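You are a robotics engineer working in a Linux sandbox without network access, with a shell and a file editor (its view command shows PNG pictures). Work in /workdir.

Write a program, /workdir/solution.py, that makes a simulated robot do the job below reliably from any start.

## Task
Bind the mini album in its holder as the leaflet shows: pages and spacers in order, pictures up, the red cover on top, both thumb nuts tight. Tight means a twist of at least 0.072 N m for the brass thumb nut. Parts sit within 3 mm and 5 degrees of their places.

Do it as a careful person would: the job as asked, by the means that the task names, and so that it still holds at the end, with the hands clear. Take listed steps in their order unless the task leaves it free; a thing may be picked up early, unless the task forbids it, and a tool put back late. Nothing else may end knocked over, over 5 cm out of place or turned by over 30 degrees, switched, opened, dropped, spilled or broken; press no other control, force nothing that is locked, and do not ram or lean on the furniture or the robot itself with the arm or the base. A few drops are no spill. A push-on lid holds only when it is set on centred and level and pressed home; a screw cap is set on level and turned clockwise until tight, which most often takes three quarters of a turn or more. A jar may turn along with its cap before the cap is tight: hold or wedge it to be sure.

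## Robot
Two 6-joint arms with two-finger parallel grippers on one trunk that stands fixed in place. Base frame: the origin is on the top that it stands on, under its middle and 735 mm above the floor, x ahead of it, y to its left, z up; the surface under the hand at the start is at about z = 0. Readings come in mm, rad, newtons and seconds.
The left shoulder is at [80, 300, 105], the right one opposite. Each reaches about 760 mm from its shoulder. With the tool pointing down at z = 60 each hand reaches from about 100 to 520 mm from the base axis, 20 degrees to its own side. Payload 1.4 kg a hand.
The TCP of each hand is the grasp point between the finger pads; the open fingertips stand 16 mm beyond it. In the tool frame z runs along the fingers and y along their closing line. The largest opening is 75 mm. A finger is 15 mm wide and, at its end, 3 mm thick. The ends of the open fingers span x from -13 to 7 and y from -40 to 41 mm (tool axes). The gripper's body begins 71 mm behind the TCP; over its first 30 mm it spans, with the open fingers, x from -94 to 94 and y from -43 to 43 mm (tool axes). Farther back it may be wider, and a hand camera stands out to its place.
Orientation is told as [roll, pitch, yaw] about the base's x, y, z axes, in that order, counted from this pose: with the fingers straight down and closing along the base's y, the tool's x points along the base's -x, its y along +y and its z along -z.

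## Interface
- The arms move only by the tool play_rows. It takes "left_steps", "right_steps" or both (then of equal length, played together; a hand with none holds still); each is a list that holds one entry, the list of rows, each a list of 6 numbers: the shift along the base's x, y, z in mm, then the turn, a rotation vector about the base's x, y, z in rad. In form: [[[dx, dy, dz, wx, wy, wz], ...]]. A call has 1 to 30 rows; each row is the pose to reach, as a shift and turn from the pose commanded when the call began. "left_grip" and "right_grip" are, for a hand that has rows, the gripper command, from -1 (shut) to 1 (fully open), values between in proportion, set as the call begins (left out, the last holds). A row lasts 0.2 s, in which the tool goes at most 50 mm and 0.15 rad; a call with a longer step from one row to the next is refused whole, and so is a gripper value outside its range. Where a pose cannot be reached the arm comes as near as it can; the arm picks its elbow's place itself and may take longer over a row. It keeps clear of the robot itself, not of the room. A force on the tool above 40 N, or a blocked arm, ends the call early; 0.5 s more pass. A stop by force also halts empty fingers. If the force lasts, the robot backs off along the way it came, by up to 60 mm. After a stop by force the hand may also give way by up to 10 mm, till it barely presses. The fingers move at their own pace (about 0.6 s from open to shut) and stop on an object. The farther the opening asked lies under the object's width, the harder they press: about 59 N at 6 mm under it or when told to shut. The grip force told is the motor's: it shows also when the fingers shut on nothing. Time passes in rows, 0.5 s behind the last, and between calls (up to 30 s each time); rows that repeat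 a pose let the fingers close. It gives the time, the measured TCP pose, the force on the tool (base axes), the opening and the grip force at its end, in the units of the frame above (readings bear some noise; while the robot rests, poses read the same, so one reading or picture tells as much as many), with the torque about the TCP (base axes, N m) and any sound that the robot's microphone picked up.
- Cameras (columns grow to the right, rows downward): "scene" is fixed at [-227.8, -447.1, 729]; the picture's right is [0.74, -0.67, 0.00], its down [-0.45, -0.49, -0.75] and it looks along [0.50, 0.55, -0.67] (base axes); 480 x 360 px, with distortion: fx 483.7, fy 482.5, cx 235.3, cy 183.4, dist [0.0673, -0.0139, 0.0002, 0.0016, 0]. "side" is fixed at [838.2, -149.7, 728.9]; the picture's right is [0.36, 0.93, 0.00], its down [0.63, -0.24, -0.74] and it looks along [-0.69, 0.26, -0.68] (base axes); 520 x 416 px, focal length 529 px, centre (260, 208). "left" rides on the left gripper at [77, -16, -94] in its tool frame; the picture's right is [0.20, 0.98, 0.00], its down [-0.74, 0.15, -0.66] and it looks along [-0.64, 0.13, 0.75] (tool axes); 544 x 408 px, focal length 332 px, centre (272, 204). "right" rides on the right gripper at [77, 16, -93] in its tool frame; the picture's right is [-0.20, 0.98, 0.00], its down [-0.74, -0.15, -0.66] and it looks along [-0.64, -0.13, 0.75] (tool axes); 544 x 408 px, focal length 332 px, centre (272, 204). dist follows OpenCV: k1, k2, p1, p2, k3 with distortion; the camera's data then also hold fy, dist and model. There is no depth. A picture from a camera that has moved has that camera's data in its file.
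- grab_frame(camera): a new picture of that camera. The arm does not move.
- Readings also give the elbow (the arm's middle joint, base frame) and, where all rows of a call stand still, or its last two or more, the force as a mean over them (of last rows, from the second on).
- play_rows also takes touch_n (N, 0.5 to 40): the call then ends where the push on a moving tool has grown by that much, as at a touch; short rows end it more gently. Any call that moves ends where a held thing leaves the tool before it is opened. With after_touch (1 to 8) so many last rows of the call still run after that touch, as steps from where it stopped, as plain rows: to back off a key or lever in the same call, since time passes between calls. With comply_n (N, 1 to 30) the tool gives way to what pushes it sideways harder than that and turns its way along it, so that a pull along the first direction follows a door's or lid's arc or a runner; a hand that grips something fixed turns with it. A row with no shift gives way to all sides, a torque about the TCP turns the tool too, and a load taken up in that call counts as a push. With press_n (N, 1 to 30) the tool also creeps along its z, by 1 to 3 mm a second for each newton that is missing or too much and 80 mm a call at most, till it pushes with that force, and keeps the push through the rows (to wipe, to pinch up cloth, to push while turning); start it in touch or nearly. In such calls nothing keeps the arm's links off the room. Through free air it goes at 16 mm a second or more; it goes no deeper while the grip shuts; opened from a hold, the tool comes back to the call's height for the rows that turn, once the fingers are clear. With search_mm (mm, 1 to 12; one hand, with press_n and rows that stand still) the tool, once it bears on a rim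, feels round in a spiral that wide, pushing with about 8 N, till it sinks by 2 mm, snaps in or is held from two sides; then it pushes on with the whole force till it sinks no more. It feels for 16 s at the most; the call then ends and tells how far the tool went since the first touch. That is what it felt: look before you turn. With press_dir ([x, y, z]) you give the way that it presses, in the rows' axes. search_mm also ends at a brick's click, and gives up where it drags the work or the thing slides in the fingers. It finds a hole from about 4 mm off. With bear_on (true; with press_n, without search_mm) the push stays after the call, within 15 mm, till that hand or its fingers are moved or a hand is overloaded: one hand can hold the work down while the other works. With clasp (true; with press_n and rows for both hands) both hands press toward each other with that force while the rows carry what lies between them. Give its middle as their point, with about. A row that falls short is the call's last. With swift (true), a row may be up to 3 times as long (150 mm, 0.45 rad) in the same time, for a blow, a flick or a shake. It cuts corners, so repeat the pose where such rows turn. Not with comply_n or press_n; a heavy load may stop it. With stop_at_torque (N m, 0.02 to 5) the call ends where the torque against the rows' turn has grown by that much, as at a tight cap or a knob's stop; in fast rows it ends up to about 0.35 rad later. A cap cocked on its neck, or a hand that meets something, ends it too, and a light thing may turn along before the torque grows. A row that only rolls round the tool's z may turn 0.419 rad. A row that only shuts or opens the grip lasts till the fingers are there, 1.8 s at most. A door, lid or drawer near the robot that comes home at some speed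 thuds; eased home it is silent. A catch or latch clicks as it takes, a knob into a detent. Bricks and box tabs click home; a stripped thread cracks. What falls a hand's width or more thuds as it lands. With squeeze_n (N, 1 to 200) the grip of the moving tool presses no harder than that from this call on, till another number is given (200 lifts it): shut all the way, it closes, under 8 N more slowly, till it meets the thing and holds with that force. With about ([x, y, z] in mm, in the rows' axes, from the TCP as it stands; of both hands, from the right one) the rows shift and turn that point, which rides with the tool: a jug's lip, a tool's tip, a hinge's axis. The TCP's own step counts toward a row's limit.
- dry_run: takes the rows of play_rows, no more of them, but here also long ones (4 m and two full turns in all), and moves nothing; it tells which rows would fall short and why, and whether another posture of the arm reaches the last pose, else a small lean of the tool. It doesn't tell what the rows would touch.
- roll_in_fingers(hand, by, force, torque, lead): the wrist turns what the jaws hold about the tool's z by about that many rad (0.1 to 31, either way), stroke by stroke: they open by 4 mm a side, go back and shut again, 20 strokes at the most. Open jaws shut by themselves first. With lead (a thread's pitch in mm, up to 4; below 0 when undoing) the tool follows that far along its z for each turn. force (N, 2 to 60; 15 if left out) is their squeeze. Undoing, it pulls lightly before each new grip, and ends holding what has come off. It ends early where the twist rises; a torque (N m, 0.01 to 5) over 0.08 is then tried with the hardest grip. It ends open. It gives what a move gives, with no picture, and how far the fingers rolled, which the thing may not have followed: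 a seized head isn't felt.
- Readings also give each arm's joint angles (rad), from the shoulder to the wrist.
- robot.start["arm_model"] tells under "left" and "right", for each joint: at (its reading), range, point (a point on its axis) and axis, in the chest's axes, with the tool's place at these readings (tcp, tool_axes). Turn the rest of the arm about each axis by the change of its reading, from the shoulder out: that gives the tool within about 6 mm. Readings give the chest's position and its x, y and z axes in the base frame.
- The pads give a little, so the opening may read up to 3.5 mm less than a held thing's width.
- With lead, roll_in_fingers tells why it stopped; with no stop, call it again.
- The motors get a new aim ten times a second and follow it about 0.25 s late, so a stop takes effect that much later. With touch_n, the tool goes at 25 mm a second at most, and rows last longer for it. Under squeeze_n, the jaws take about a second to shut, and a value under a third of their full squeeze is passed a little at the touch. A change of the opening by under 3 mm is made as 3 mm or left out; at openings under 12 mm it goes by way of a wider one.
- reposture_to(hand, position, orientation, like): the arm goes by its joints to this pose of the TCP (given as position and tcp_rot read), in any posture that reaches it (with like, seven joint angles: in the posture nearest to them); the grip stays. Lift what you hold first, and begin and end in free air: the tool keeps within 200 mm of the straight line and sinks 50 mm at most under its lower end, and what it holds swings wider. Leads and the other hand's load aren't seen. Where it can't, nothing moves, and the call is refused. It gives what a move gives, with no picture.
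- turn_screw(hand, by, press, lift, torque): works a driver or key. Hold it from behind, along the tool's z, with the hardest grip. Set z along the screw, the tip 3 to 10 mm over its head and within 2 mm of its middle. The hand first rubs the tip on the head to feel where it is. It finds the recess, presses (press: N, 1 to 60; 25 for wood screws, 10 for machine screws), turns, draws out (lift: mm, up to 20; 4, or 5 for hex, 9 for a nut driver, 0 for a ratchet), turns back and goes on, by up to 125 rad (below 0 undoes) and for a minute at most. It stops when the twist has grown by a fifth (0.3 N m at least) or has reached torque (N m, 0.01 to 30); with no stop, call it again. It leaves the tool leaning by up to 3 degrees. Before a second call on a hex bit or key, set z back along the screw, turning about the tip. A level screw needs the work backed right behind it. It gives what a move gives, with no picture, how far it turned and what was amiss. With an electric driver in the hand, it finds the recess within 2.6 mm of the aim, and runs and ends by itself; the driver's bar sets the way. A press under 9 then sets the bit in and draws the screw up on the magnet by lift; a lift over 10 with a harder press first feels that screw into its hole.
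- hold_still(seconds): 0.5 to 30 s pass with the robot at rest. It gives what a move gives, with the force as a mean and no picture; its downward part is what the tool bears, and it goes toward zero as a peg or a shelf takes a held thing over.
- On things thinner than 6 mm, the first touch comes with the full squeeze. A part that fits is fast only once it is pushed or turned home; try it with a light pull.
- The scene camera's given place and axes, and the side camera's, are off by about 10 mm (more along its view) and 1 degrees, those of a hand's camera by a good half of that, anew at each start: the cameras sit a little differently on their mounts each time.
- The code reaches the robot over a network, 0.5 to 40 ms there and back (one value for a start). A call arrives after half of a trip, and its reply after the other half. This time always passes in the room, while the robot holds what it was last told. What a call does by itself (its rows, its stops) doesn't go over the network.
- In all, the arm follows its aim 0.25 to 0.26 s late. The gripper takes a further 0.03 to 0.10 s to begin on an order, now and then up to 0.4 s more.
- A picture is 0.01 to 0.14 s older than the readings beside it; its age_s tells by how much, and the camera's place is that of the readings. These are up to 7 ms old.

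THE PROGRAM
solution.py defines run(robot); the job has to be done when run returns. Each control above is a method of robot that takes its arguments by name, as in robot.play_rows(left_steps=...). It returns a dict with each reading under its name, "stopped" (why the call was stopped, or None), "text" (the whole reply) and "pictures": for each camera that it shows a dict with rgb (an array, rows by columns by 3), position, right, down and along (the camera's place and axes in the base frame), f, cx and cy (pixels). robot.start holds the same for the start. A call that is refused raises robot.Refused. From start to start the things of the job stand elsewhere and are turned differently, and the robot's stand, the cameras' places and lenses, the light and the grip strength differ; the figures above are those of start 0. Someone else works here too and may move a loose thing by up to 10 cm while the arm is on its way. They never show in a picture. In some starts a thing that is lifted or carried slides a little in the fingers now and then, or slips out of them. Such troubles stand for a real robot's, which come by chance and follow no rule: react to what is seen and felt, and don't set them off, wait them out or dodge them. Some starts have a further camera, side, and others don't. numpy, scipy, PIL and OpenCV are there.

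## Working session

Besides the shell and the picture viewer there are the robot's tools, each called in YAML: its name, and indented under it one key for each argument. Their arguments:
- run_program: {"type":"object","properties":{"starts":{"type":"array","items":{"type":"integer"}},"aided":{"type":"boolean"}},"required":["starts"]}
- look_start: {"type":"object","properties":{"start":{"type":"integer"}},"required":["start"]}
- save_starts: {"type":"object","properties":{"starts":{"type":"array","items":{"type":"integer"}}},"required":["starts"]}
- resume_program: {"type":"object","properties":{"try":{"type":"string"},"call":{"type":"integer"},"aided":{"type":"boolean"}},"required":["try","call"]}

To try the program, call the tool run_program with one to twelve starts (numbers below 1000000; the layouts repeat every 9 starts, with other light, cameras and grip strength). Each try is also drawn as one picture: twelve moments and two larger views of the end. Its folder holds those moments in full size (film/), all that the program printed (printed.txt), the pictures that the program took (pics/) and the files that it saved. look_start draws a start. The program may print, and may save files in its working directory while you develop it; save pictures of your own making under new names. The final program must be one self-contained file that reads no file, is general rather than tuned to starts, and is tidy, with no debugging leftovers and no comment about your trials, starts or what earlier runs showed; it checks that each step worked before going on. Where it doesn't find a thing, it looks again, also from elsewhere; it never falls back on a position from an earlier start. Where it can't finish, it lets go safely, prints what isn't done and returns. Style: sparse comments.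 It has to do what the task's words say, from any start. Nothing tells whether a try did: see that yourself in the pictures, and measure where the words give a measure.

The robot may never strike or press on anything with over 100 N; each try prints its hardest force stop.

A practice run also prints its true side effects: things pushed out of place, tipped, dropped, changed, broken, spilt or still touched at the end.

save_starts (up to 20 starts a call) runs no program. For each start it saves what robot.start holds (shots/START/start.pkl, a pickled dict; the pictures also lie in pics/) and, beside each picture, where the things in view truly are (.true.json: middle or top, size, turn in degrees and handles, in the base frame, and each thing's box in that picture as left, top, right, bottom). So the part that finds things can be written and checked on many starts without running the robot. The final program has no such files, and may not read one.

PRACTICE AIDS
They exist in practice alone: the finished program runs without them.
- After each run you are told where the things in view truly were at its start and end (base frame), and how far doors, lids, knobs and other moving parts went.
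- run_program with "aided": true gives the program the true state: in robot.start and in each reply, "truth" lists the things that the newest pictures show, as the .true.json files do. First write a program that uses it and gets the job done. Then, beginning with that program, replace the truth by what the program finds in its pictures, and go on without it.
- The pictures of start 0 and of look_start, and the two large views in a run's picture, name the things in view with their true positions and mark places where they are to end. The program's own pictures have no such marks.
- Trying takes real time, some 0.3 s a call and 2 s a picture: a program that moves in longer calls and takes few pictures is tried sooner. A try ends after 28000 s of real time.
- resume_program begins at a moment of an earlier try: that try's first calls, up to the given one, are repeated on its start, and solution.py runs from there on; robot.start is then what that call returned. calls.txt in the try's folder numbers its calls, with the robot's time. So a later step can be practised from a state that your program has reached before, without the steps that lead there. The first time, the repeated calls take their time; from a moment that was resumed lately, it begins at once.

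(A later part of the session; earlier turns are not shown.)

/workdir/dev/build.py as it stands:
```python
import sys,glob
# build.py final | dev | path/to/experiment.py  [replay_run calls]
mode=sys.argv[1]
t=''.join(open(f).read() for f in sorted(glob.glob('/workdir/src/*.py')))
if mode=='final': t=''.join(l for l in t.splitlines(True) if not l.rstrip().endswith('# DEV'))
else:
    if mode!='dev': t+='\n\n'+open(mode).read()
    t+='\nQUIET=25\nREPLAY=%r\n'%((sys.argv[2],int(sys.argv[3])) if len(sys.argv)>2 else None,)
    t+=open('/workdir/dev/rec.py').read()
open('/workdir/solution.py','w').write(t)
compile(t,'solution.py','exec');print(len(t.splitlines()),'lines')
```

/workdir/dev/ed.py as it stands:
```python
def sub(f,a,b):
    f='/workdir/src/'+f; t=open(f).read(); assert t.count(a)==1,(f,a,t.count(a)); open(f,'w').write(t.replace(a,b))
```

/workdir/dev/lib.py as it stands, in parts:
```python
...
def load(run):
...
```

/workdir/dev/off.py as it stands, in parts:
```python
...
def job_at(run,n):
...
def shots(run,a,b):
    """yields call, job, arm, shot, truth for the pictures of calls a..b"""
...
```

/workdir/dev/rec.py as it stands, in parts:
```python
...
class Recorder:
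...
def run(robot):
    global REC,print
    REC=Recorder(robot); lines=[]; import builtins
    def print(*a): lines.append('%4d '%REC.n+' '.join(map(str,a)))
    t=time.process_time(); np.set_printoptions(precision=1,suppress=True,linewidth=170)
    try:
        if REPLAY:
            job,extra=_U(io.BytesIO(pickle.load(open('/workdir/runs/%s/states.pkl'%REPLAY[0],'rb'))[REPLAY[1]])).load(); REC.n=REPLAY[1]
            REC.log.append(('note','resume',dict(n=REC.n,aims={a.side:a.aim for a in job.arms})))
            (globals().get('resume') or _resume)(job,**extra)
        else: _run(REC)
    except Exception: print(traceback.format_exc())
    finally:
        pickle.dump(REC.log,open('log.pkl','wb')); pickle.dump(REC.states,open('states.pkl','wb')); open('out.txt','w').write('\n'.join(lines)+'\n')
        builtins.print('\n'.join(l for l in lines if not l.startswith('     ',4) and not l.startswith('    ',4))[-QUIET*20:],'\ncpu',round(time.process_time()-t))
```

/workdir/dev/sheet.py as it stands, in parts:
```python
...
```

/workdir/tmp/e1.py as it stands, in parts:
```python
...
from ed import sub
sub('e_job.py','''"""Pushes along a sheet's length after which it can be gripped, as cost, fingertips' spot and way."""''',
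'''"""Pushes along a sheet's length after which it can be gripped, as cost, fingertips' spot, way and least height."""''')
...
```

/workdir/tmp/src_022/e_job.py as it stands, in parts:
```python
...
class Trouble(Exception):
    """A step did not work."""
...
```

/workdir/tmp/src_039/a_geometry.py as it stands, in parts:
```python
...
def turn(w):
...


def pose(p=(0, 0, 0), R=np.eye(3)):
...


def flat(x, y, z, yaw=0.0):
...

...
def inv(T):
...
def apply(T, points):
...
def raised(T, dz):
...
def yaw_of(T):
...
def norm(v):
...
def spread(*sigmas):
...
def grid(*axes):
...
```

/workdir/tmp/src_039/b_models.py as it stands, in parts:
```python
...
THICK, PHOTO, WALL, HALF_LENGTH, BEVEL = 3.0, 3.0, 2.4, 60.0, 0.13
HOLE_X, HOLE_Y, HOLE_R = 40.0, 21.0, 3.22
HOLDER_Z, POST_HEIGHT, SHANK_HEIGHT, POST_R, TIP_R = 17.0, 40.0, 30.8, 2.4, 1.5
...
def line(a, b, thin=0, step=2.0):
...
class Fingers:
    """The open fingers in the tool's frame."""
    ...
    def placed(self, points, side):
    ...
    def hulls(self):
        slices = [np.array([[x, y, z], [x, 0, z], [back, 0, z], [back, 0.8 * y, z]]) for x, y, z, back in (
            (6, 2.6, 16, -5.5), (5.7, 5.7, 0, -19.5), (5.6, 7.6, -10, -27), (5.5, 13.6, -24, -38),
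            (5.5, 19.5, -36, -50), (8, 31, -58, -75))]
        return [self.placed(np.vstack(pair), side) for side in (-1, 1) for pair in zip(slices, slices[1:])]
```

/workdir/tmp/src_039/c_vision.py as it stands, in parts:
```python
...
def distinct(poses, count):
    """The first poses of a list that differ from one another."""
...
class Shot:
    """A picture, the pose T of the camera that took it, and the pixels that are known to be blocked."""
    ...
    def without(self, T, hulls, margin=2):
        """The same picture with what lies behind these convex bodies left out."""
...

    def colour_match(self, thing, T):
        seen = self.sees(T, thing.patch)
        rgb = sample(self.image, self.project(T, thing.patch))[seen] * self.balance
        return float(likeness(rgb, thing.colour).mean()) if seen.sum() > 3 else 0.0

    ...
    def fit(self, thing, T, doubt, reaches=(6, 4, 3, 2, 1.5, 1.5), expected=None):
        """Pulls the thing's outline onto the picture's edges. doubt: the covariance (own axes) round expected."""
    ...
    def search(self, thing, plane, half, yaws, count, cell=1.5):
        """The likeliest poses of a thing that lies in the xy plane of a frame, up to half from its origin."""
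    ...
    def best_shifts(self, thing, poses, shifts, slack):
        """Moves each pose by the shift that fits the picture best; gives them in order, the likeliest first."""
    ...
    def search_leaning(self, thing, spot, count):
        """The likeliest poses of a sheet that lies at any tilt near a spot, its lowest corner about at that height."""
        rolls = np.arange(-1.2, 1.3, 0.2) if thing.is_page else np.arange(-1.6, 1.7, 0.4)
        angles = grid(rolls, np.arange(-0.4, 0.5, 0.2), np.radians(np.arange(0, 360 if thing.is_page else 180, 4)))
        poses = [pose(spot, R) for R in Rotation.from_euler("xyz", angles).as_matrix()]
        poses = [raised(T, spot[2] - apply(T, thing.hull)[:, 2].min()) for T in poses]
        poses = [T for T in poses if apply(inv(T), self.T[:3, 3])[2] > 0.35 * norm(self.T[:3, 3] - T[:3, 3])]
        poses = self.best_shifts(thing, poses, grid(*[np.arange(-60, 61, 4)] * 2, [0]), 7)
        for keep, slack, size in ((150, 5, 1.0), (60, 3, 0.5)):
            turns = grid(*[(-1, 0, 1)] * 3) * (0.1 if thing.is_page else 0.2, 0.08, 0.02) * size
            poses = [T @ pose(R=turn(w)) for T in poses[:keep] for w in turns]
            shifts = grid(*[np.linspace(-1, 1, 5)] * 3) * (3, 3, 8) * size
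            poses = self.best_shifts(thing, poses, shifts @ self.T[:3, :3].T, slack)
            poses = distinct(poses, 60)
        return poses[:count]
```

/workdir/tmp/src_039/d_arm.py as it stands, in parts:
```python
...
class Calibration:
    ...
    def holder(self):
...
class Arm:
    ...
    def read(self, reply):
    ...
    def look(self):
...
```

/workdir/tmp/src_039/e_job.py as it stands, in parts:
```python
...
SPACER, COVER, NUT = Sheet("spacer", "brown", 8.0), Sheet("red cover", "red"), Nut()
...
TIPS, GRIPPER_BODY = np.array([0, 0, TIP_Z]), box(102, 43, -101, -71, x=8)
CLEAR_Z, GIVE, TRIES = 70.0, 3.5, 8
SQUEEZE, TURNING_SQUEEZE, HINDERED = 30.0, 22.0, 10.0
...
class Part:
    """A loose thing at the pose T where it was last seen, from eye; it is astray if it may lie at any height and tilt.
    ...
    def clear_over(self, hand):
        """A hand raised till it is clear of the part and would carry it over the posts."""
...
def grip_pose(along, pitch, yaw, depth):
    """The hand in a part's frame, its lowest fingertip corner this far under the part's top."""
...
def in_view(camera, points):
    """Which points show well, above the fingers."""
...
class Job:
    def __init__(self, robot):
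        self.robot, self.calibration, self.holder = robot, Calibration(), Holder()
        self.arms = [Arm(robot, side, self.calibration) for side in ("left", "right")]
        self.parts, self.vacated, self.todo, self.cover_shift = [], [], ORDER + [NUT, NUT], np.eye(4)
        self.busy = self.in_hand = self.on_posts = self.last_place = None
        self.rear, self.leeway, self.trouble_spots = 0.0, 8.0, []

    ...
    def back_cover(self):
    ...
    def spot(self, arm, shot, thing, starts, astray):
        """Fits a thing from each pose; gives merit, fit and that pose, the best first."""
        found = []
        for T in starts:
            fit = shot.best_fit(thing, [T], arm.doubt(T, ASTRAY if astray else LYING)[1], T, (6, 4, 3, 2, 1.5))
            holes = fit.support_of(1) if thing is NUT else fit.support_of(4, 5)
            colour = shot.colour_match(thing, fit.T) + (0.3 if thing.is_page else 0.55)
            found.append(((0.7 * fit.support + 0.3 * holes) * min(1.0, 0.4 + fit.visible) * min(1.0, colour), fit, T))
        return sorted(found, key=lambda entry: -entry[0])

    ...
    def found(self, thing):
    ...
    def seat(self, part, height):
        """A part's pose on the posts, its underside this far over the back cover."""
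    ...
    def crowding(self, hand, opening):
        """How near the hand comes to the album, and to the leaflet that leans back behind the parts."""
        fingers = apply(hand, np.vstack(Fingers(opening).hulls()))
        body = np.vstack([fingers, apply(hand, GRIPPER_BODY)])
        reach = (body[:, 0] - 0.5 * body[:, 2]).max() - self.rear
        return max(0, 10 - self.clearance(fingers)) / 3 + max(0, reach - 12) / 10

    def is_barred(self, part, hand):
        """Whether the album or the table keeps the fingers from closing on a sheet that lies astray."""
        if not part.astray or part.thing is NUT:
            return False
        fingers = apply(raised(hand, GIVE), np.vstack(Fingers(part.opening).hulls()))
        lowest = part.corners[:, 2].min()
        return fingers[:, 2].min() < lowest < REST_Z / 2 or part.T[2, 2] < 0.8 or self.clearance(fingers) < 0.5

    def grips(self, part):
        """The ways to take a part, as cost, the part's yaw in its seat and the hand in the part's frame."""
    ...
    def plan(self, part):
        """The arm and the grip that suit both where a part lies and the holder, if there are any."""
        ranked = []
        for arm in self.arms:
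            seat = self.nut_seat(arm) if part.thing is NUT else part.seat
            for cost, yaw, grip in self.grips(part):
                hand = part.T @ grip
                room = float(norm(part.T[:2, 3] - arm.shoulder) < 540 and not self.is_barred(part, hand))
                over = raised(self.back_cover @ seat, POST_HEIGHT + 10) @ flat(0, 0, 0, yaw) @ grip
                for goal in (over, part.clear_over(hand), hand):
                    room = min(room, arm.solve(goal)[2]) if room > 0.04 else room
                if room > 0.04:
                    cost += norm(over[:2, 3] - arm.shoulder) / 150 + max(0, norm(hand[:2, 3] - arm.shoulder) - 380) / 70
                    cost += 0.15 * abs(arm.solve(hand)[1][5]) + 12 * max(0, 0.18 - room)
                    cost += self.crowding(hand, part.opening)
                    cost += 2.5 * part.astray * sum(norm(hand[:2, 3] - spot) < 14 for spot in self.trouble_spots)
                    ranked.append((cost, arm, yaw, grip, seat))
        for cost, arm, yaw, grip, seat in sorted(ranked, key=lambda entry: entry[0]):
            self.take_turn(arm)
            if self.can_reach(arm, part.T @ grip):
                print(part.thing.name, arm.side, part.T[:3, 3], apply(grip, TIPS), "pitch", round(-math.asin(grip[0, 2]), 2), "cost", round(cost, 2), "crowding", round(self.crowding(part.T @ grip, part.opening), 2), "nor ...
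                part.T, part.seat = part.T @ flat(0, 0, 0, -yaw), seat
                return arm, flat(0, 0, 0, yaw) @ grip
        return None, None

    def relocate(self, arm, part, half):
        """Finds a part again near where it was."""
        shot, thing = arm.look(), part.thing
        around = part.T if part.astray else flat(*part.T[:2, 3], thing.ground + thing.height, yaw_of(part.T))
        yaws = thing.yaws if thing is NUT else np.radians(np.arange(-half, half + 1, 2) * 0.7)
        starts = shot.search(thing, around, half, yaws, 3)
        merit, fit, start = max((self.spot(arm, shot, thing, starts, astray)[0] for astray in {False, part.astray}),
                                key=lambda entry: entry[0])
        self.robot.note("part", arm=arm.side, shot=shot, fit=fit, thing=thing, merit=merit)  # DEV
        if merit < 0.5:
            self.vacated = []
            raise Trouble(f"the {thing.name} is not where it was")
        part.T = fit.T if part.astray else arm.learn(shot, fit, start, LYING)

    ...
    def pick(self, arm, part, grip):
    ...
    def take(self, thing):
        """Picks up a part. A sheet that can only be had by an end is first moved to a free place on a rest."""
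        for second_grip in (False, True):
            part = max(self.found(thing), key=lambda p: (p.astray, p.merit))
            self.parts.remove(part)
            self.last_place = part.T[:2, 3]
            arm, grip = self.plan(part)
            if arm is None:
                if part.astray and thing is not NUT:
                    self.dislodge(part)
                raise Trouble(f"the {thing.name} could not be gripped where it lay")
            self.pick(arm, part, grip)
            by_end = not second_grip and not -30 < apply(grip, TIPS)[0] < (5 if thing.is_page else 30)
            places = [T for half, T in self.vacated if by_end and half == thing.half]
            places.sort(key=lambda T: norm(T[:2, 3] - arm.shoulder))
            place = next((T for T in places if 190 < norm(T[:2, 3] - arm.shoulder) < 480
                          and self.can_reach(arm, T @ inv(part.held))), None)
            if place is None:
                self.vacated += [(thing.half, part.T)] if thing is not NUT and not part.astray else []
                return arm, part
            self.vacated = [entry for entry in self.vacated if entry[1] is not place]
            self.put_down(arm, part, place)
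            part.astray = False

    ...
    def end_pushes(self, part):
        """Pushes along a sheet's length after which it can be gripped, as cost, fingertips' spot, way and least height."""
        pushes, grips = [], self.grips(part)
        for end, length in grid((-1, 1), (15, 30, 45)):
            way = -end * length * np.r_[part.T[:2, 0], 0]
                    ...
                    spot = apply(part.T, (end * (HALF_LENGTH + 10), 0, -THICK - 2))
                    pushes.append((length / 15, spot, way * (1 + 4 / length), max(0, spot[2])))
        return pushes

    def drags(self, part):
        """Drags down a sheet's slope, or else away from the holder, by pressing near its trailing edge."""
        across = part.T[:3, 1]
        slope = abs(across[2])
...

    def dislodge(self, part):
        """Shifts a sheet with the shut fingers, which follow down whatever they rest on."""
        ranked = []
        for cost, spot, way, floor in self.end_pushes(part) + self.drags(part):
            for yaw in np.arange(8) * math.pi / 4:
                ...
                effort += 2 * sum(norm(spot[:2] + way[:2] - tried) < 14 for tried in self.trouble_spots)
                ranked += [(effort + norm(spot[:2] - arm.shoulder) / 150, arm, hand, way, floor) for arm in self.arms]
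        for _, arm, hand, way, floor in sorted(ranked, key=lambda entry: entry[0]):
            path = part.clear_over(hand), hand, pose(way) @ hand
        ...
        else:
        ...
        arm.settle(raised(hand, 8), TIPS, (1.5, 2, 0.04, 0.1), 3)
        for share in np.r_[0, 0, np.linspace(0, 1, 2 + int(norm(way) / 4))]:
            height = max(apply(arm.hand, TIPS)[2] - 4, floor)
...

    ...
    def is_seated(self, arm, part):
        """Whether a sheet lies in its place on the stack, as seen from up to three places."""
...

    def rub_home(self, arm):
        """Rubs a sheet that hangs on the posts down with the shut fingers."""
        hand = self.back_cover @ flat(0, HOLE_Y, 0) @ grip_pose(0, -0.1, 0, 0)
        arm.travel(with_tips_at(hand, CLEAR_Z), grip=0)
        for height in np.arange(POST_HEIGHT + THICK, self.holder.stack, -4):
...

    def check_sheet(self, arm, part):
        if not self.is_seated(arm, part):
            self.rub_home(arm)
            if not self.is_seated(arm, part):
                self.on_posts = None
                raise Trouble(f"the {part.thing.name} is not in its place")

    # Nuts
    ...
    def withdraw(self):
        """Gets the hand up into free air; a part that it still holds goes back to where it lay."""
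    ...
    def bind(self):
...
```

View /workdir/tmp/a.png

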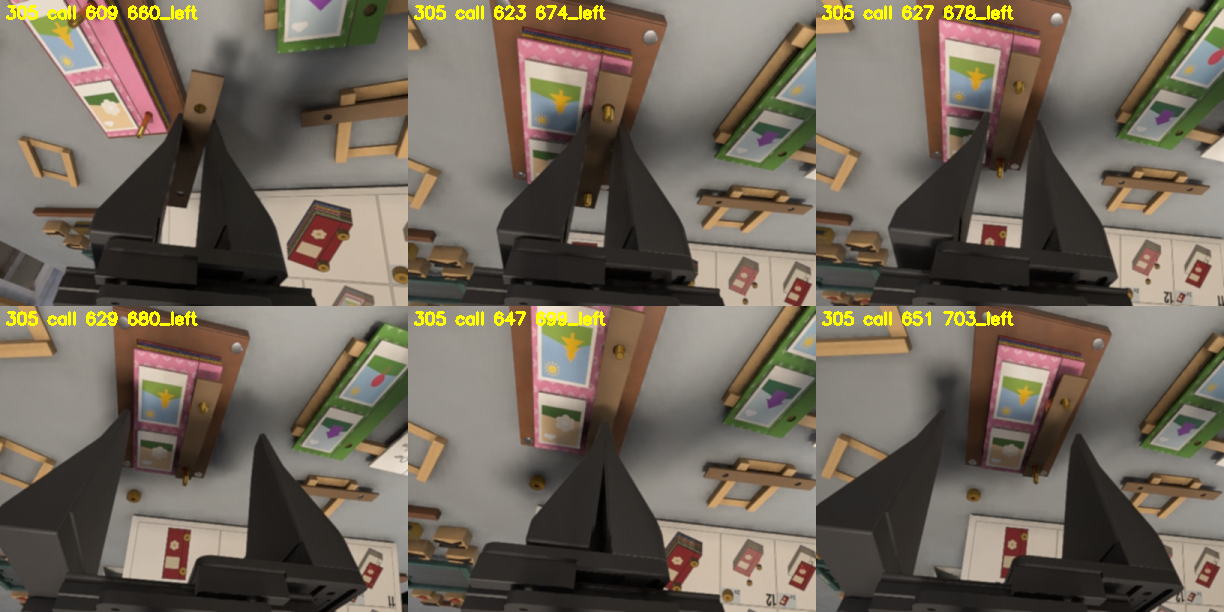

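```bash
cd /workdir; cat > dev/r44.py <<'EOF'
from off import *
import sys
np.set_printoptions(precision=1,suppress=True,linewidth=200)
run,a,b,name=sys.argv[1],int(sys.argv[2]),int(sys.argv[3]),sys.argv[4]
L=pickle.load(open(f'/workdir/runs/{run}/log.pkl','rb')); n=0; k=0
for e in L[1:]:
    if e[0]=='note':
        if e[1]=='resume': n=e[2]['n']
        if e[1]=='spot' and a<=n<=b and e[2]['merit']>0.72 and name in e[2]['thing'] and k<3:
            d=e[2]; k+=1; print('    ',d['arm'][0],'merit %.2f sup %.2f vis %.2f'%(d['merit'],d['support'],d['visible']),d['T'][:3,3],d['T'][:3,2]*100,round(math.degrees(yaw_of(d['T']))))
        if e[1]=='part' and a<=n<=b: print('     reloc %.2f'%e[2]['merit'],e[2]['fit']['T'][:3,3],e[2]['fit']['T'][:3,2]*100)
        continue
    n+=1
    if e[0]=='grab_frame' and a<=n<=b:
        k=0; print(n,[(t['centre'],t['yaw'],t.get('tilt')) for t in e[2].get('truth') or [] if name in t['name'] and 'rest' not in t['name'] and t['centre'][1]<70 and t['centre'][0]<300])
EOF
cd dev; python3 r44.py 038_start301 480 630 spacer; python3 r44.py 038_start301 982 1056 spacer; grep -h "normal" ../runs/037*/out.txt | cut -c1-170
```

```text
486 [([251.0, 26.0, 4.0], -92.0, 6)]
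     r merit 0.95 sup 0.96 vis 1.00 [253.8  25.4   4.1] [-2.7  9.8 99.5] 178
     r merit 0.95 sup 0.96 vis 1.00 [253.9  25.4   4. ] [-2.7  9.6 99.5] -2
     r merit 0.94 sup 0.96 vis 1.00 [253.   25.    5.2] [-2.1  3.2 99.9] 178
490 [([251.0, 26.0, 4.0], -92.0, 6)]
     r merit 1.00 sup 1.00 vis 1.00 [245.3  26.   30.6] [ 0.  76.9 64. ] 167
     r merit 0.99 sup 0.98 vis 1.00 [270.4  33.7  21.2] [ 0.3 76.8 64. ] 32
     r merit 0.98 sup 0.97 vis 1.00 [259.3  23.2   6.5] [-0.8 10.9 99.4] -2
494 [([251.0, 26.0, 4.0], -92.0, 6)]
     r merit 0.94 sup 0.96 vis 1.00 [259.7  29.9   5.8] [-2.2  5.3 99.8] -2
     r merit 0.94 sup 0.96 vis 1.00 [259.6  29.9   5.7] [-2.4  5.3 99.8] 178
     r merit 0.94 sup 0.96 vis 1.00 [259.6  30.1   5.5] [-3.2  6.5 99.7] 177
498 [([251.0, 26.0, 4.0], -92.0, 6)]
     r merit 0.98 sup 0.99 vis 1.00 [262.   31.5   8.1] [-3.1  6.6 99.7] -3
     r merit 0.97 sup 0.98 vis 1.00 [262.   31.4   8.2] [-3.3  6.7 99.7] 177
     r merit 0.97 sup 0.97 vis 1.00 [261.9  31.8   7.6] [-2.7  7.5 99.7] -3
505 [([251.0, 26.0, 4.0], -92.0, 6)]
     reloc 0.40 [269.4  41.5   7.4] [-3.   6.6 99.7]
523 [([251.0, 26.0, 4.0], -92.0, 6)]
     l merit 0.83 sup 0.77 vis 1.00 [257.6  50.4  20.3] [ -1.6 -76.8  64.1] 27
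     l merit 0.72 sup 0.72 vis 0.73 [331.  -22.2  10.2] [-3.9  1.9 99.9] 136
     l merit 0.72 sup 0.68 vis 1.00 [242.   72.4  49.3] [ -0.4 -78.8  61.6] 24
527 [([251.0, 26.0, 4.0], -92.0, 6)]
     l merit 0.95 sup 0.93 vis 0.75 [240.3  56.4  27.1] [  0.4 -76.   64.9] 175
     l merit 0.94 sup 0.91 vis 0.69 [249.3  53.4  23.5] [  0.5 -75.9  65.1] 175
     l merit 0.92 sup 0.90 vis 0.82 [251.   35.6   2.3] [  0.3 -75.8  65.2] 8
531 [([251.0, 26.0, 4.0], -92.0, 6)]
535 [([251.0, 26.0, 4.0], -92.0, 6)]
     l merit 0.92 sup 0.92 vis 0.85 [326.3  -2.3  25.6] [-5.6 -7.2 99.6] 131
540 [([251.0, 26.0, 4.0], -92.0, 6)]
544 [([251.0, 26.0, 4.0], -92.0, 6)]
548 [([251.0, 26.0, 4.0], -92.0, 6)]
     l merit 0.80 sup 0.79 vis 1.00 [311.6 -15.6  18.1] [-11.2  -3.9  99.3] 136
     l merit 0.78 sup 0.78 vis 1.00 [316.7 -19.2  14. ] [ 1.4 11.5 99.3] 135
     l merit 0.78 sup 0.78 vis 1.00 [317.2 -20.   13.3] [-11.3  -1.3  99.3] 136
552 [([251.0, 26.0, 4.0], -92.0, 6)]
     l merit 0.96 sup 0.94 vis 0.90 [256.4  38.4  10.9] [ -0.7 -74.6  66.5] 13
     l merit 0.96 sup 0.94 vis 0.98 [251.5  29.4   0.5] [ -0.6 -74.3  67. ] 8
     l merit 0.95 sup 0.93 vis 0.90 [247.3  39.2  11.8] [ -0.7 -74.9  66.2] 27
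556 [([251.0, 26.0, 4.0], -92.0, 6)]
     l merit 0.90 sup 0.89 vis 0.98 [242.4  46.4  11.8] [ -0.2  88.2 -47.2] -152
     l merit 0.87 sup 0.83 vis 0.91 [252.3  52.3  22.8] [ -0.1  88.3 -47. ] 4
     l merit 0.86 sup 0.80 vis 1.00 [237.6  51.4  21.2] [ -0.2  88.3 -47. ] -176
560 [([251.0, 26.0, 4.0], -92.0, 6)]
     l merit 0.93 sup 0.94 vis 1.00 [258.8  22.1   3.6] [-0.7  9.4 99.6] 177
     l merit 0.92 sup 0.94 vis 1.00 [258.8  22.3   3.7] [-0.5 19.5 98.1] -3
     l merit 0.91 sup 0.93 vis 1.00 [258.8  21.9   3.2] [ -0.2   1.3 100. ] 177
565 [([251.0, 26.0, 4.0], -92.0, 6)]
     reloc 0.26 [278.9  41.9   1.9] [-0.5  9.4 99.6]
571 [([251.0, 26.0, 4.0], -92.0, 6)]
     l merit 0.88 sup 0.82 vis 1.00 [241.7  52.4  24.1] [ -0.7 -76.4  64.5] -1
     l merit 0.87 sup 0.81 vis 1.00 [255.9  48.6  19.2] [ -2.1 -76.6  64.2] 28
     l merit 0.87 sup 0.81 vis 1.00 [239.5  53.6  25.4] [ -1.7 -76.   64.9] 11
575 [([251.0, 26.0, 4.0], -92.0, 6)]
579 [([251.0, 26.0, 4.0], -92.0, 6)]
     l merit 0.95 sup 0.93 vis 0.74 [248.8  52.   22. ] [  0.  -76.1  64.8] 166
     l merit 0.94 sup 0.92 vis 0.79 [250.1  39.9   7.6] [ -0. -76.  65.] 173
     l merit 0.92 sup 0.90 vis 0.82 [249.5  35.8   2.7] [ -0.2 -76.   65. ] 7
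583 [([251.0, 26.0, 4.0], -92.0, 6)]
     l merit 0.93 sup 0.90 vis 0.91 [260.1  40.2   6.4] [ -0.8 -76.4  64.5] 8
     l merit 0.88 sup 0.88 vis 0.87 [326.1 -10.3  17. ] [-7.  -2.5 99.7] 133
     l merit 0.88 sup 0.89 vis 0.87 [326.5 -14.3  13.4] [-5.2  1.3 99.9] 134
587 [([251.0, 26.0, 4.0], -92.0, 6)]
     l merit 0.95 sup 0.94 vis 0.92 [255.2  35.4   7.3] [ -0.6 -74.3  66.9] 4
     l merit 0.95 sup 0.93 vis 0.94 [245.4  45.9  19.1] [ -0.6 -74.8  66.4] 17
     l merit 0.95 sup 0.93 vis 0.99 [251.8  28.5  -0.7] [ -0.7 -74.1  67.1] 9
592 [([251.0, 26.0, 4.0], -92.0, 6)]
     reloc 0.34 [246.7  46.3  21.5] [ -1.4 -76.9  63.9]
611 [([251.0, 26.0, 4.0], -92.0, 6)]
     l merit 0.82 sup 0.75 vis 1.00 [255.1  50.5  21.6] [ -2.6 -76.4  64.4] 29
615 [([251.0, 26.0, 4.0], -92.0, 6)]
     l merit 0.84 sup 0.85 vis 1.00 [368.7 236.    7.1] [-4.3 -1.3 99.9] 68
     l merit 0.83 sup 0.85 vis 1.00 [364.  235.1  12.2] [  0.    0.7 100. ] 67
619 [([251.0, 26.0, 4.0], -92.0, 6)]
     l merit 0.83 sup 0.82 vis 1.00 [314.7 -18.2  14.8] [-11.3  -2.5  99.3] 136
     l merit 0.78 sup 0.79 vis 1.00 [315.8 -18.6  14. ] [ 1.8 11.3 99.3] 135
     l merit 0.75 sup 0.75 vis 1.00 [316.7 -20.   12.9] [-24.9 -15.8  95.6] 137
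623 [([251.0, 26.0, 4.0], -92.0, 6)]
     l merit 0.92 sup 0.89 vis 0.84 [260.6  49.2  17.6] [ -0.  -77.   63.8] 152
     l merit 0.92 sup 0.88 vis 0.91 [263.   50.   18.6] [ -0.7 -76.7  64.2] 7
     l merit 0.90 sup 0.86 vis 0.91 [261.4  40.8   7.2] [ -0.8 -76.6  64.3] 9
627 [([251.0, 26.0, 4.0], -92.0, 6)]
     reloc 0.25 [265.8  44.7  11.7] [ -3.  -76.4  64.4]
988 [([203.0, 26.0, 2.0], -94.0, 0), ([258.0, 25.0, 5.0], 85.0, 0)]
     l merit 0.95 sup 0.93 vis 1.00 [207.4 -26.   30.7] [-99.7  -1.9   7.7] 23
     l merit 0.95 sup 0.93 vis 1.00 [208.7 -21.1  48.1] [-99.7  -2.    6.9] 106
     l merit 0.94 sup 0.91 vis 1.00 [206.8 -33.8  21.3] [-99.5  -2.3   9.7] 25
992 [([203.0, 26.0, 2.0], -94.0, 0), ([258.0, 25.0, 5.0], 85.0, 0)]
     l merit 0.85 sup 0.78 vis 1.00 [205.2 -31.9  31.5] [-99.8  -3.   -6.4] -61
     l merit 0.84 sup 0.78 vis 1.00 [204.4 -25.8  38.1] [-99.7  -3.   -7.8] -77
     l merit 0.84 sup 0.77 vis 1.00 [203.6 -17.6  43.6] [-99.6  -3.   -7.9] -63
998 [([203.0, 26.0, 2.0], -94.0, 0), ([258.0, 25.0, 5.0], 85.0, 0)]
     reloc 0.37 [204.7 -25.4  18.5] [-99.4  -5.3   9.3]
1016 [([203.0, 26.0, 2.0], -94.0, 0), ([258.0, 25.0, 5.0], 85.0, 0)]
     r merit 0.91 sup 0.93 vis 0.79 [263.9  18.7  10.8] [ 3.2 -0.8 99.9] 177
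     r merit 0.90 sup 0.93 vis 0.79 [267.4  24.8   4.8] [-1.4 -3.2 99.9] 174
     r merit 0.76 sup 0.65 vis 0.88 [241.2  33.8  11.4] [15.2 63.9 75.4] 155
1020 [([203.0, 26.0, 2.0], -94.0, 0), ([258.0, 25.0, 5.0], 85.0, 0)]
     r merit 0.96 sup 0.94 vis 1.00 [235.7  35.6  16.6] [ 0.7 85.5 51.8] 145
     r merit 0.95 sup 0.93 vis 1.00 [229.4  34.7  17.9] [ 0.4 85.1 52.6] -21
     r merit 0.94 sup 0.92 vis 1.00 [230.3  34.6  17.9] [ 0.1 84.5 53.5] 156
1026 [([203.0, 26.0, 2.0], -94.0, 0), ([258.0, 25.0, 5.0], 85.0, 0)]
     reloc 1.00 [259.1  23.    5.8] [ -0.9   1.5 100. ]
1045 [([203.0, 12.0, 2.0], -101.0, 0), ([257.0, 4.0, 5.0], 77.0, 0)]
     l merit 1.00 sup 1.00 vis 1.00 [207.9 -64.9  17.1] [-99.6  -1.7   8.8] 153
     l merit 1.00 sup 1.00 vis 1.00 [207.5 -60.6  12.8] [-99.6  -2.    8.7] 71
     l merit 1.00 sup 0.99 vis 1.00 [208.2 -65.3  21.5] [-99.7  -1.9   7.1] 161
1049 [([203.0, 12.0, 2.0], -101.0, 0), ([257.0, 4.0, 5.0], 77.0, 0)]
     l merit 0.89 sup 0.85 vis 1.00 [208.7 -69.6   8.6] [-99.7  -3.1  -7. ] -67
     l merit 0.89 sup 0.85 vis 1.00 [207.7 -65.9  18.6] [-99.7  -3.   -7.1] -80
     l merit 0.89 sup 0.84 vis 1.00 [207.6 -62.8  19. ] [-99.8  -2.8  -6.5] -155
1055 [([203.0, 12.0, 2.0], -101.0, 0), ([257.0, 4.0, 5.0], 77.0, 0)]
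     reloc 0.85 [211.3 -58.9   1.7] [-99.1  -2.5 -12.9]
 622    dislodge left True [227.5 125.6  20.6] normal [ 2.5 61.1 79.1] at [186.9 109.1  34.7] way [ 1. 30.  0.] yaw 0.7503983496743396
 649 title page left [229.7 135.5  16.2] [-52.    0.   -1.4] pitch -0.35 cost 7.92 crowding 1.45 normal [-0.3 18.6 98.3]
 675 title page right [ 171.2 -131.    12. ] [-24.   0.  -5.] pitch -0.0 cost 3.0 crowding 0.0 normal [  0.    0.1 100. ]
```

```bash
cd /workdir; c=$(grep grab_frame runs/038_start301/calls.txt | awk '$1>985 && $1<997 {print $1}' | tail -2 | tr '\n' ' '); python3 dev/sheet.py 038_start301 tmp/a.png 3 498 560 565 587 $c
```

```text
(no output)
```

View /workdir/tmp/a.png

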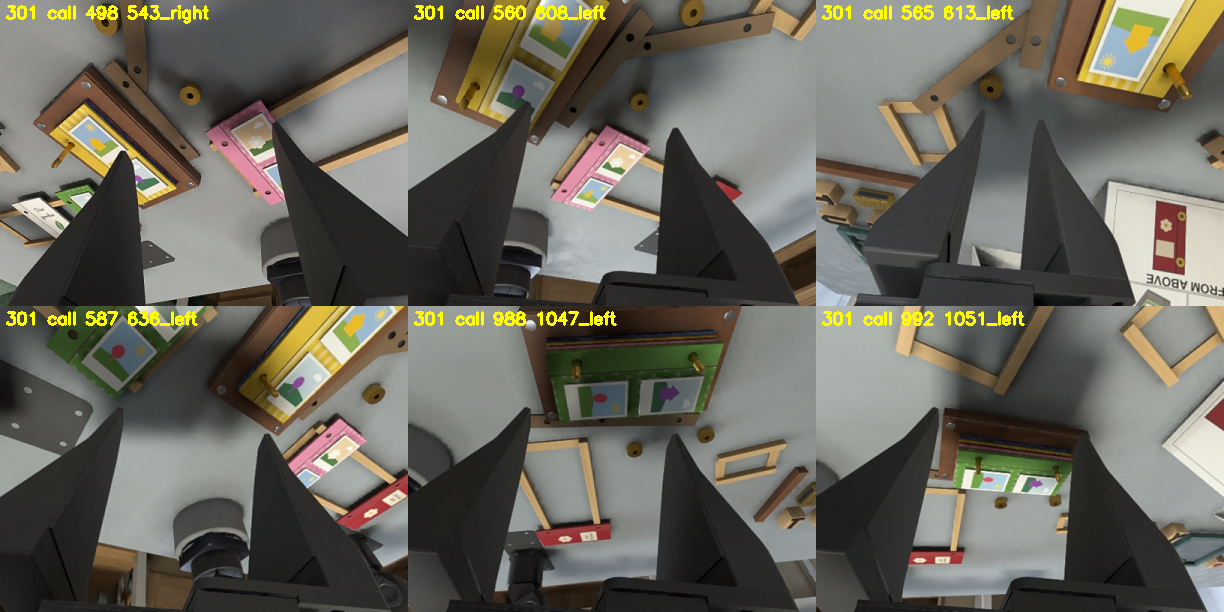

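```bash
cd /workdir; cat > tmp/e2.py <<'EOF'
import sys; sys.path.insert(0,'/workdir/dev')
from ed import sub
# edge-on fits
sub('c_vision.py','''    def colour_match(self, thing, T):''','''    def faces(self, T):
        """Whether a thing shows its top; seen on edge, it would match any line."""
        eye = apply(inv(T), self.T[:3, 3])
        return eye[2] > 0.33 * norm(eye)

    def colour_match(self, thing, T):''')
sub('c_vision.py','''        poses = [T for T in poses if apply(inv(T), self.T[:3, 3])[2] > 0.35 * norm(self.T[:3, 3] - T[:3, 3])]
        poses = self.best_shifts(thing, poses, grid(''','''        poses = self.best_shifts(thing, filter(self.faces, poses), grid(''')
sub('c_vision.py','''            poses = distinct(poses, 60)''','''            poses = distinct(filter(self.faces, poses), 60)''')
sub('e_job.py','''            found.append(((0.7 * fit.support + 0.3 * holes) * min(1.0, 0.4 + fit.visible) * min(1.0, colour), fit, T))''',
'''            merit = (0.7 * fit.support + 0.3 * holes) * min(1.0, 0.4 + fit.visible) * min(1.0, colour)
            found.append((merit * shot.faces(fit.T), fit, T))''')
sub('e_job.py','''        starts = shot.search(thing, around, half, yaws, 3)
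''','''        starts = shot.search(thing, around, half, yaws, 3) + [around] * part.astray
''')
sub('e_job.py','CLEAR_Z, GIVE, TRIES = 70.0, 3.5, 8','CLEAR_Z, GIVE, TRIES = 70.0, 2.0, 12')
# denser finger points
sub('b_models.py','''        return [self.placed(np.vstack(pair), side) for side in (-1, 1) for pair in zip(slices, slices[1:])]
''','''        return [self.placed(np.vstack(pair), side) for side in (-1, 1) for pair in zip(slices, slices[1:])]

    def points(self):
        return np.vstack([corner + share * (hull - corner) for hull in self.hulls() for corner in hull for share in (0, 1 / 3)])
''')
sub('e_job.py','fingers = apply(hand, np.vstack(Fingers(opening).hulls()))','fingers = apply(hand, Fingers(opening).points())')
sub('e_job.py','fingers = apply(raised(hand, GIVE), np.vstack(Fingers(part.opening).hulls()))','fingers = apply(raised(hand, GIVE), Fingers(part.opening).points())')
# escalation
sub('e_job.py','self.rear, self.leeway, self.trouble_spots = 0.0, 8.0, []','self.rear, self.leeway, self.misses, self.trouble_spots = 0.0, 8.0, 0, []')
sub('e_job.py','''            self.last_place = part.T[:2, 3]
            arm, grip = self.plan(part)
            if arm is None:
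                if part.astray and thing is not NUT:
                    self.dislodge(part)
                raise Trouble(f"the {thing.name} could not be gripped where it lay")
            self.pick(arm, part, grip)
''','''            self.last_place, stray_sheet = part.T[:2, 3], part.astray and thing is not NUT
            arm, grip = (None, None) if stray_sheet and self.misses >= 2 else self.plan(part)
            if arm is None:
                if stray_sheet:
                    self.misses = 0
                    self.dislodge(part)
                raise Trouble(f"the {thing.name} could not be gripped where it lay")
            self.misses += stray_sheet
            self.pick(arm, part, grip)
            self.misses = 0
''')
sub('e_job.py','''grid((-1, 1), (15, 30, 45))''','''grid((-1, 1), np.arange(15, 91, 15))''')
sub('e_job.py','''pushes.append((length / 15, spot, way * (1 + 4 / length), max(0, spot[2])))''','''pushes.append((length / 30 + 2 * (way[0] < 0), spot, way * (1 + 14 / length), max(0, spot[2])))''')
t=open('/workdir/src/e_job.py').read()
a=t.index('    def drags(self, part):'); b=t.index('    def dislodge(self, part):')
t=t[:a]+'''    def side_pushes(self, part):
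        """Pushes down a sheet's slope, or else away from the holder, from behind its edge."""
        across = part.T[:3, 1]
        slope = abs(across[2])
        back = np.sign(across[2] if slope > 0.1 else across @ (self.back_cover[:3, 3] - part.T[:3, 3]))
        way = np.r_[(slope * part.T[:3, 2] - back * across)[:2], 0]
        way /= norm(way)
        edge = [(x, apply(part.T, (x, back * part.thing.half, -THICK / 2))) for x in (-30, -15, 0, 15, 30)]
        return [(5 + abs(x) / 15, point - 9 * way, 40 * way, 0) for x, point in edge]

'''+t[b:]
open('/workdir/src/e_job.py','w').write(t)
sub('e_job.py','self.drags(part)','self.side_pushes(part)')
sub('e_job.py','''                ranked += [(effort + norm(spot[:2] - arm.shoulder) / 150, arm, hand, way, floor) for arm in self.arms]
''','''                for arm in self.arms:
                    shows = in_view(part.clear_over(hand) @ arm.mount, apply(part.T, part.thing.patch)).mean()
                    ranked.append((effort - 2 * shows + norm(spot[:2] - arm.shoulder) / 150, arm, hand, way, floor))
''')
sub('e_job.py','''np.r_[0, 0, np.linspace(0, 1, 2 + int(norm(way) / 4))]''','''np.r_[0, 0, 0, np.linspace(0, 1, 2 + int(norm(way) / 4))]''')
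# a sheet that hangs
sub('e_job.py','''    def rub_home(self, arm):
        """Rubs a sheet that hangs on the posts down with the shut fingers."""
        hand = self.back_cover @ flat(0, HOLE_Y, 0) @ grip_pose(0, -0.1, 0, 0)
''','''    def high_end(self, arm, part):
        """Which end of a sheet that hangs on the posts is the higher: -1, 1, or 0 if it is level."""
        shot, hangs = arm.look(), grid(np.arange(self.holder.stack, POST_HEIGHT, 3), np.arange(-0.16, 0.17, 0.04))
        fits = [shot.fit(part.thing, self.seat(part, height) @ pose(R=turn((0, tilt, 0))),
                         spread(0.7, 0.7, 2, 0.05, 0.03, 0.01), (4, 2, 1.5)) for height, tilt in hangs]
        slope = max(fits, key=lambda fit: fit.good.sum()).T[2, 0]
        print("   slope", slope)  # DEV
        return np.sign(slope) if abs(slope) > 0.03 else 0

    def rub_home(self, arm, end):
        """Rubs a sheet that hangs on the posts down with the shut fingers, their flat side toward the post at that end."""
        hand = self.back_cover @ flat(0, HOLE_Y, 0) @ grip_pose(-26 * end, -0.1, 0, 0)
''')
sub('e_job.py','''        if not self.is_seated(arm, part):
            self.rub_home(arm)
            if not self.is_seated(arm, part):
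                self.on_posts = None
                raise Trouble(f"the {part.thing.name} is not in its place")
''','''        for rubs_left in (2, 1, 0):
            if self.is_seated(arm, part):
                return
            if rubs_left:
                self.rub_home(arm, self.high_end(arm, part))
        self.on_posts = None
        raise Trouble(f"the {part.thing.name} is not in its place")
''')
EOF
python3 tmp/e2.py; python3 dev/build.py dev; cat dev/lib.py | head -20; grep -n "checkpoint" runs/038_start305/out.txt | sed -n 10,16p; grep "checkpoint" runs/038_start303/out.txt | tr '\n' ' '
```

```text
1659 lines
import sys,glob,pickle
sys.path.insert(0,'/workdir/dev')
from data import *
for _f in sorted(glob.glob('/workdir/src/*.py')): exec(compile(open(_f).read(),_f,'exec'))
np.set_printoptions(precision=2,suppress=True,linewidth=170)
def camT(p): return pose(p['position'],Rotation.from_matrix(np.c_[p['right'],p['down'],p['along']]).as_matrix())
def draw(shot,items,s=1):
    im=shot.image[:,:,::-1].copy();im[shot.free==0]=im[shot.free==0]*0.9+(12,0,12)
    im=cv2.resize(im.clip(0,255).astype(np.uint8),None,fx=s,fy=s,interpolation=cv2.INTER_CUBIC)
    for thing,T in items:
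        f=T if isinstance(T,Fit) else None;T=f.T if f else T
        e=thing.edges(apply(inv(T),shot.T[:3,3]));uv=(shot.project(T,e[:,:3])+.5)*s-.5
        for i,u in enumerate(uv):
            c=(0,255,0) if f is None or len(f.good)!=len(uv) or f.good[i] else (0,0,255) if f.seen[i] else (255,128,0)
            x,y=np.round(u).astype(int)
            if 0<=x<im.shape[1] and 0<=y<im.shape[0]: im[y:y+1+(s>1),x:x+1+(s>1)]=c
    return im
THINGS={t.name:t for t in ORDER+[NUT]}
def load(run):
    if len(run)<4: run=sorted(glob.glob(f'/workdir/runs/{run}*'))[0].split('/')[-1]
178: 467    checkpoint
183: 483    checkpoint
212: 570    checkpoint
217: 586    checkpoint
246: 651    checkpoint
263: 684    checkpoint
340: 874    checkpoint
 112    checkpoint  130    checkpoint  193    checkpoint  208    checkpoint  251    checkpoint  278    checkpoint  349    checkpoint  368    checkpoint  429    checkpoint  444    checkpoint  466    checkpoint  502    checkpoint  538    checkpoint  574    checkpoint  602    checkpoint  640    checkpoint  677    checkpoint  679    checkpoint  696    checkpoint  757    checkpoint  777    checkpoint  804    checkpoint  821    checkpoint  843    checkpoint  861    checkpoint  879    checkpoint  898    checkpoint  917    checkpoint  919    checkpoint  949    checkpoint  975    checkpoint  989    checkpoint 1003    checkpoint 1017    checkpoint 1031    checkpoint 1067    checkpoint 1106    checkpoint 1108    checkpoint 1142    checkpoint 
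```

```bash
cd /workdir; python3 - <<'EOF'
import sys; sys.path.insert(0,'/workdir/dev')
from ed import sub
sub('e_job.py','''        """Rubs a sheet that hangs on the posts down with the shut fingers, their flat side toward the post at that end."""
        hand = self.back_cover @ flat(0, HOLE_Y, 0) @ grip_pose(-26 * end, -0.1, 0, 0)
''','''        """Rubs a sheet that hangs on the posts down with the shut fingers, their flat side toward the post at one end."""
        hand = self.back_cover @ flat({-1: -26, 0: 0, 1: 53}[end], HOLE_Y, 0) @ grip_pose(0, -0.1, 0, 0)
''')
t=open('/workdir/dev/rec.py').read()
t=t.replace("    global REC,print\n","    global REC,print,REPLAY\n    if 'CASES' in globals(): REPLAY=min(CASES,key=lambda c:abs(c[2]-robot.start['time_s']))\n")
open('/workdir/dev/rec.py','w').write(t)
EOF
cat > dev/mk_r.py <<'EOF'
# mk_r.py RUN:CALL ... -> dev/exp_r2.py, which resumes whichever of them the try starts from
import sys,pickle
cases=[]
for a in sys.argv[1:]:
    run,call=a.split(':'); call=int(call); n=0
    for e in pickle.load(open(f'/workdir/runs/{run}/log.pkl','rb'))[1:]:
        if e[0]=='note':
            if e[1]=='resume': n=e[2]['n']
            continue
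        n+=1
        if n<=call and isinstance(e[2],dict) and 'time_s' in e[2]: t=e[2]['time_s']
    cases.append((run,call,t))
open('/workdir/dev/exp_r2.py','w').write('CASES=%r\n'%cases+'''
def resume(job,trouble=False):
    job.__dict__.setdefault('misses',0)
    if REPLAY[:2]==('038_start305',651):
        job.on_posts=Part(SPACER,np.eye(4),1,False,np.zeros(3)); trouble=False
    if job.todo[0] is SPACER: job.parts=[p for p in job.parts if p.thing is not SPACER]
    try:
        if trouble: job.withdraw()
        job.todo=job.todo[:1]
        job.bind()
    except Trouble as t: print('GAVE UP',t)
''');print(cases)
EOF
python3 dev/mk_r.py 038_start303:444 038_start305:651 038_start301:479; python3 dev/build.py dev/exp_r2.py
cat > dev/r45.py <<'EOF'
from off import *
import time
for n,job,arm,shot,truth in shots('038_start305',651,651):
    job,_=job_at('038_start305',651)
    class A: 
        look=lambda s: Shot(arm.picture,job.arms[0].hand@job.arms[0].mount).without(job.arms[0].hand,Fingers(75).hulls())
EOF
cd dev; python3 - <<'EOF'
from off import *
import time
job,_=job_at('038_start305',651); L=pickle.load(open('/workdir/runs/038_start305/log.pkl','rb')); calls=[e for e in L[1:] if e[0]!='note']
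arm=job.arms[0]; arm.look=lambda: Shot(calls[650][2]['pictures']['left'],arm.hand@arm.mount).without(arm.hand,Fingers(arm.gap).hulls())
t=time.time(); print(job.high_end(arm,Part(SPACER,np.eye(4),1,False,np.zeros(3))),time.time()-t)
for run,n in (('038_start303',459),('038_start303',816),('038_start301',503),('038_start307',851),('038_start307',138)):
    job,k=job_at(run,n)
    T=[e[2]['T'] for e in pickle.load(open(f'/workdir/runs/{run}/log.pkl','rb')) if e[0]=='note' and e[1]=='spot' and k<e[2]['n']<=n and e[2]['merit']>.85 and e[2]['thing']==job.todo[0].name][-1]
    p=Part(job.todo[0],T,1,True,np.zeros(3)); t=time.time()
    print(run,n,T[:3,3],T[:3,2],'free grips',sorted({round(apply(g,TIPS)[0]) for _,_,g in job.grips(p) if not job.is_barred(p,T@g)}),round(time.time()-t,2))
    print('  end',[(c,w.round()) for c,s,w,f in job.end_pushes(p)][:12],round(time.time()-t,2)); print('  side',job.side_pushes(p)[2])
EOF
```

```text
[('038_start303', 444, 550.2), ('038_start305', 651, 878.7), ('038_start301', 479, 648.0)]
1674 lines
   slope -0.13492945251128272
-1.0 0.49213504791259766
038_start303 459 [229.58  20.74  13.94] [-0.02 -0.4   0.92] free grips [] 0.09
  end [] 0.18
  side (5.0, array([230.66,  56.91,  24.15]), array([ -1.24, -39.98,   0.  ]), 0)
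038_start303 816 [236.09 140.29  10.81] [0.02 0.22 0.98] free grips [-52] 0.1
  end [(np.float64(2.5), array([-29.,   1.,  -0.])), (np.float64(3.0), array([-44.,   2.,  -0.])), (np.float64(1.5), array([59., -3.,  0.])), (np.float64(3.5), array([-59.,   3.,  -0.])), (np.float64(2.0), array([74., -4.,  0.])), (np.float64(4.0), array([-74.,   4.,  -0.])), (np.float64(2.5), array([89., -4.,  0.])), (np.float64(4.5), array([-89.,   4.,  -0.])), (np.float64(3.0), array([104.,  -5.,   0.])), (np.float64(5.0), array([-104.,    5.,   -0.]))] 0.47
  side (5.0, array([234.25, 102.7 ,  15.63]), array([ 1.99, 39.95,  0.  ]), 0)
038_start301 503 [262.46  28.43  12.39] [-0.09  0.08  0.99] free grips [] 0.08
  end [(np.float64(0.5), array([29., -3., -0.])), (np.float64(1.0), array([44., -4., -0.])), (np.float64(1.5), array([58., -6., -0.])), (np.float64(4.0), array([-73.,   7.,   0.])), (np.float64(2.0), array([73., -7., -0.])), (np.float64(4.5), array([-88.,   9.,   0.])), (np.float64(2.5), array([88., -9., -0.])), (np.float64(5.0), array([-103.,   11.,    0.])), (np.float64(3.0), array([103., -11.,  -0.]))] 0.46
  side (5.0, array([264.49,  45.18,  10.34]), array([ -4.61, -39.73,   0.  ]), 0)
038_start307 851 [223.69 150.18  12.48] [0.   0.08 1.  ] free grips [-52] 0.1
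  end [(np.float64(2.5), array([-29.,   4.,  -0.])), (np.float64(3.0), array([-44.,   6.,  -0.])), (np.float64(3.5), array([-58.,   8.,  -0.])), (np.float64(2.0), array([ 73., -10.,   0.])), (np.float64(4.0), array([-73.,  10.,  -0.])), (np.float64(2.5), array([ 88., -12.,   0.])), (np.float64(4.5), array([-88.,  12.,  -0.])), (np.float64(3.0), array([103., -14.,   0.])), (np.float64(5.0), array([-103.,   14.,   -0.]))] 0.54
  side (5.0, array([218.58, 112.5 ,  13.38]), array([ 5.37, 39.64,  0.  ]), 0)
038_start307 138 [245.1   -2.89   1.7 ] [-0.04  0.01  1.  ] free grips [] 0.1
  end [(np.float64(2.5), array([-29.,  -1.,  -0.])), (np.float64(3.0), array([-44.,  -2.,  -0.])), (np.float64(1.5), array([59.,  2.,  0.])), (np.float64(3.5), array([-59.,  -2.,  -0.])), (np.float64(2.0), array([74.,  3.,  0.])), (np.float64(4.0), array([-74.,  -3.,  -0.])), (np.float64(2.5), array([89.,  3.,  0.])), (np.float64(4.5), array([-89.,  -3.,  -0.])), (np.float64(3.0), array([104.,   4.,   0.])), (np.float64(5.0), array([-104.,   -4.,   -0.]))] 0.49
  side (5.0, array([243.83,  35.07,  -0.16]), array([  1.38, -39.98,   0.  ]), 0)
```

resume_program:
  try: "038_start303"
  call: 444
  aided: true

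```text
start 303: the program ran to its end; ended at 1153 s after 395 calls; force stops 0; side effects: none; picture: runs/040_start303/film.png
truly, at the start (base frame, mm): blue album page middle [218.0, -129.0, 12.0], turned -78.0 degrees; chipboard spacer middle [314.0, 248.0, 11.0], turned 17.0 degrees; yellow album page middle [182.0, 397.0, 12.0], turned -89.0 degrees; chipboard spacer middle [337.0, -90.0, 11.0], turned -12.0 degrees; pink album page middle [200.0, -43.0, 12.0], turned -78.0 degrees; chipboard spacer middle [358.0, 261.0, 11.0], turned 17.0 degrees; green album page middle [185.0, 221.0, 12.0], turned -89.0 degrees; chipboard spacer middle [382.0, -100.0, 11.0], turned -12.0 degrees; white title page middle [183.0, 309.0, 11.0], turned -89.0 degrees; album front cover middle [237.0, -215.0, 11.0], turned -78.0 degrees; brass thumb nut middle [386.0, 101.0, 6.0], turned -78.0 degrees; brass thumb nut middle [361.0, 40.0, 6.0], turned -78.0 degrees; spacer rest middle [336.0, 255.0, 5.0], turned 17.0 degrees; album leaflet middle [525.0, 217.0, 133.0], turned -94.0 degrees; letter t type block middle [549.0, -223.0, 12.0], turned 3.0 degrees; wood furniture strip middle [492.0, -155.0, 6.0], turned 90.0 degrees
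truly, at the end (base frame, mm): blue album page middle [242.0, 85.0, 20.0], turned -90.0 degrees; chipboard spacer middle [241.0, 106.0, 22.0], turned 90.0 degrees; yellow album page middle [241.0, 84.0, 26.0], turned -90.0 degrees; chipboard spacer middle [327.0, -91.0, 11.0], turned -4.0 degrees; pink album page middle [242.0, 86.0, 32.0], turned -90.0 degrees; chipboard spacer middle [242.0, 105.0, 28.0], turned -90.0 degrees; green album page middle [186.0, 222.0, 12.0], turned -88.0 degrees; chipboard spacer middle [382.0, -100.0, 11.0], turned -12.0 degrees; white title page middle [184.0, 309.0, 11.0], turned -89.0 degrees; album front cover middle [237.0, -220.0, 11.0], turned -78.0 degrees; brass thumb nut middle [386.0, 101.0, 6.0], turned -78.0 degrees; brass thumb nut middle [361.0, 40.0, 6.0], turned -78.0 degrees; spacer rest middle [336.0, 255.0, 5.0], turned 17.0 degrees; page rest middle [184.0, 310.0, 5.0], turned -89.0 degrees; page rest middle [219.0, -135.0, 5.0], turned -78.0 degrees; spacer rest middle [359.0, -95.0, 5.0], turned -12.0 degrees
 page right [228.4  22.   18.5] [-24.    0.   -2.3] pitch -0.2 cost 6.16 crowding 2.91 normal [  2.5 -37.4  92.7]
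 537 Setback: the fingers do not get round the pink page.
 569 Setback: the pink page could not be gripped where it lay.
 672 Setback: the pink page could not be gripped where it lay.
 739 Setback: the pink page could not be gripped where it lay.
 787 pink page left [329.9 -30.4   3.9] [-24.    0.   -2.8] pitch -0.1 cost 2.43 crowding 0.0 normal [ -0.6   0.3 100. ]
 833   through 0 0 
cpu 190
```

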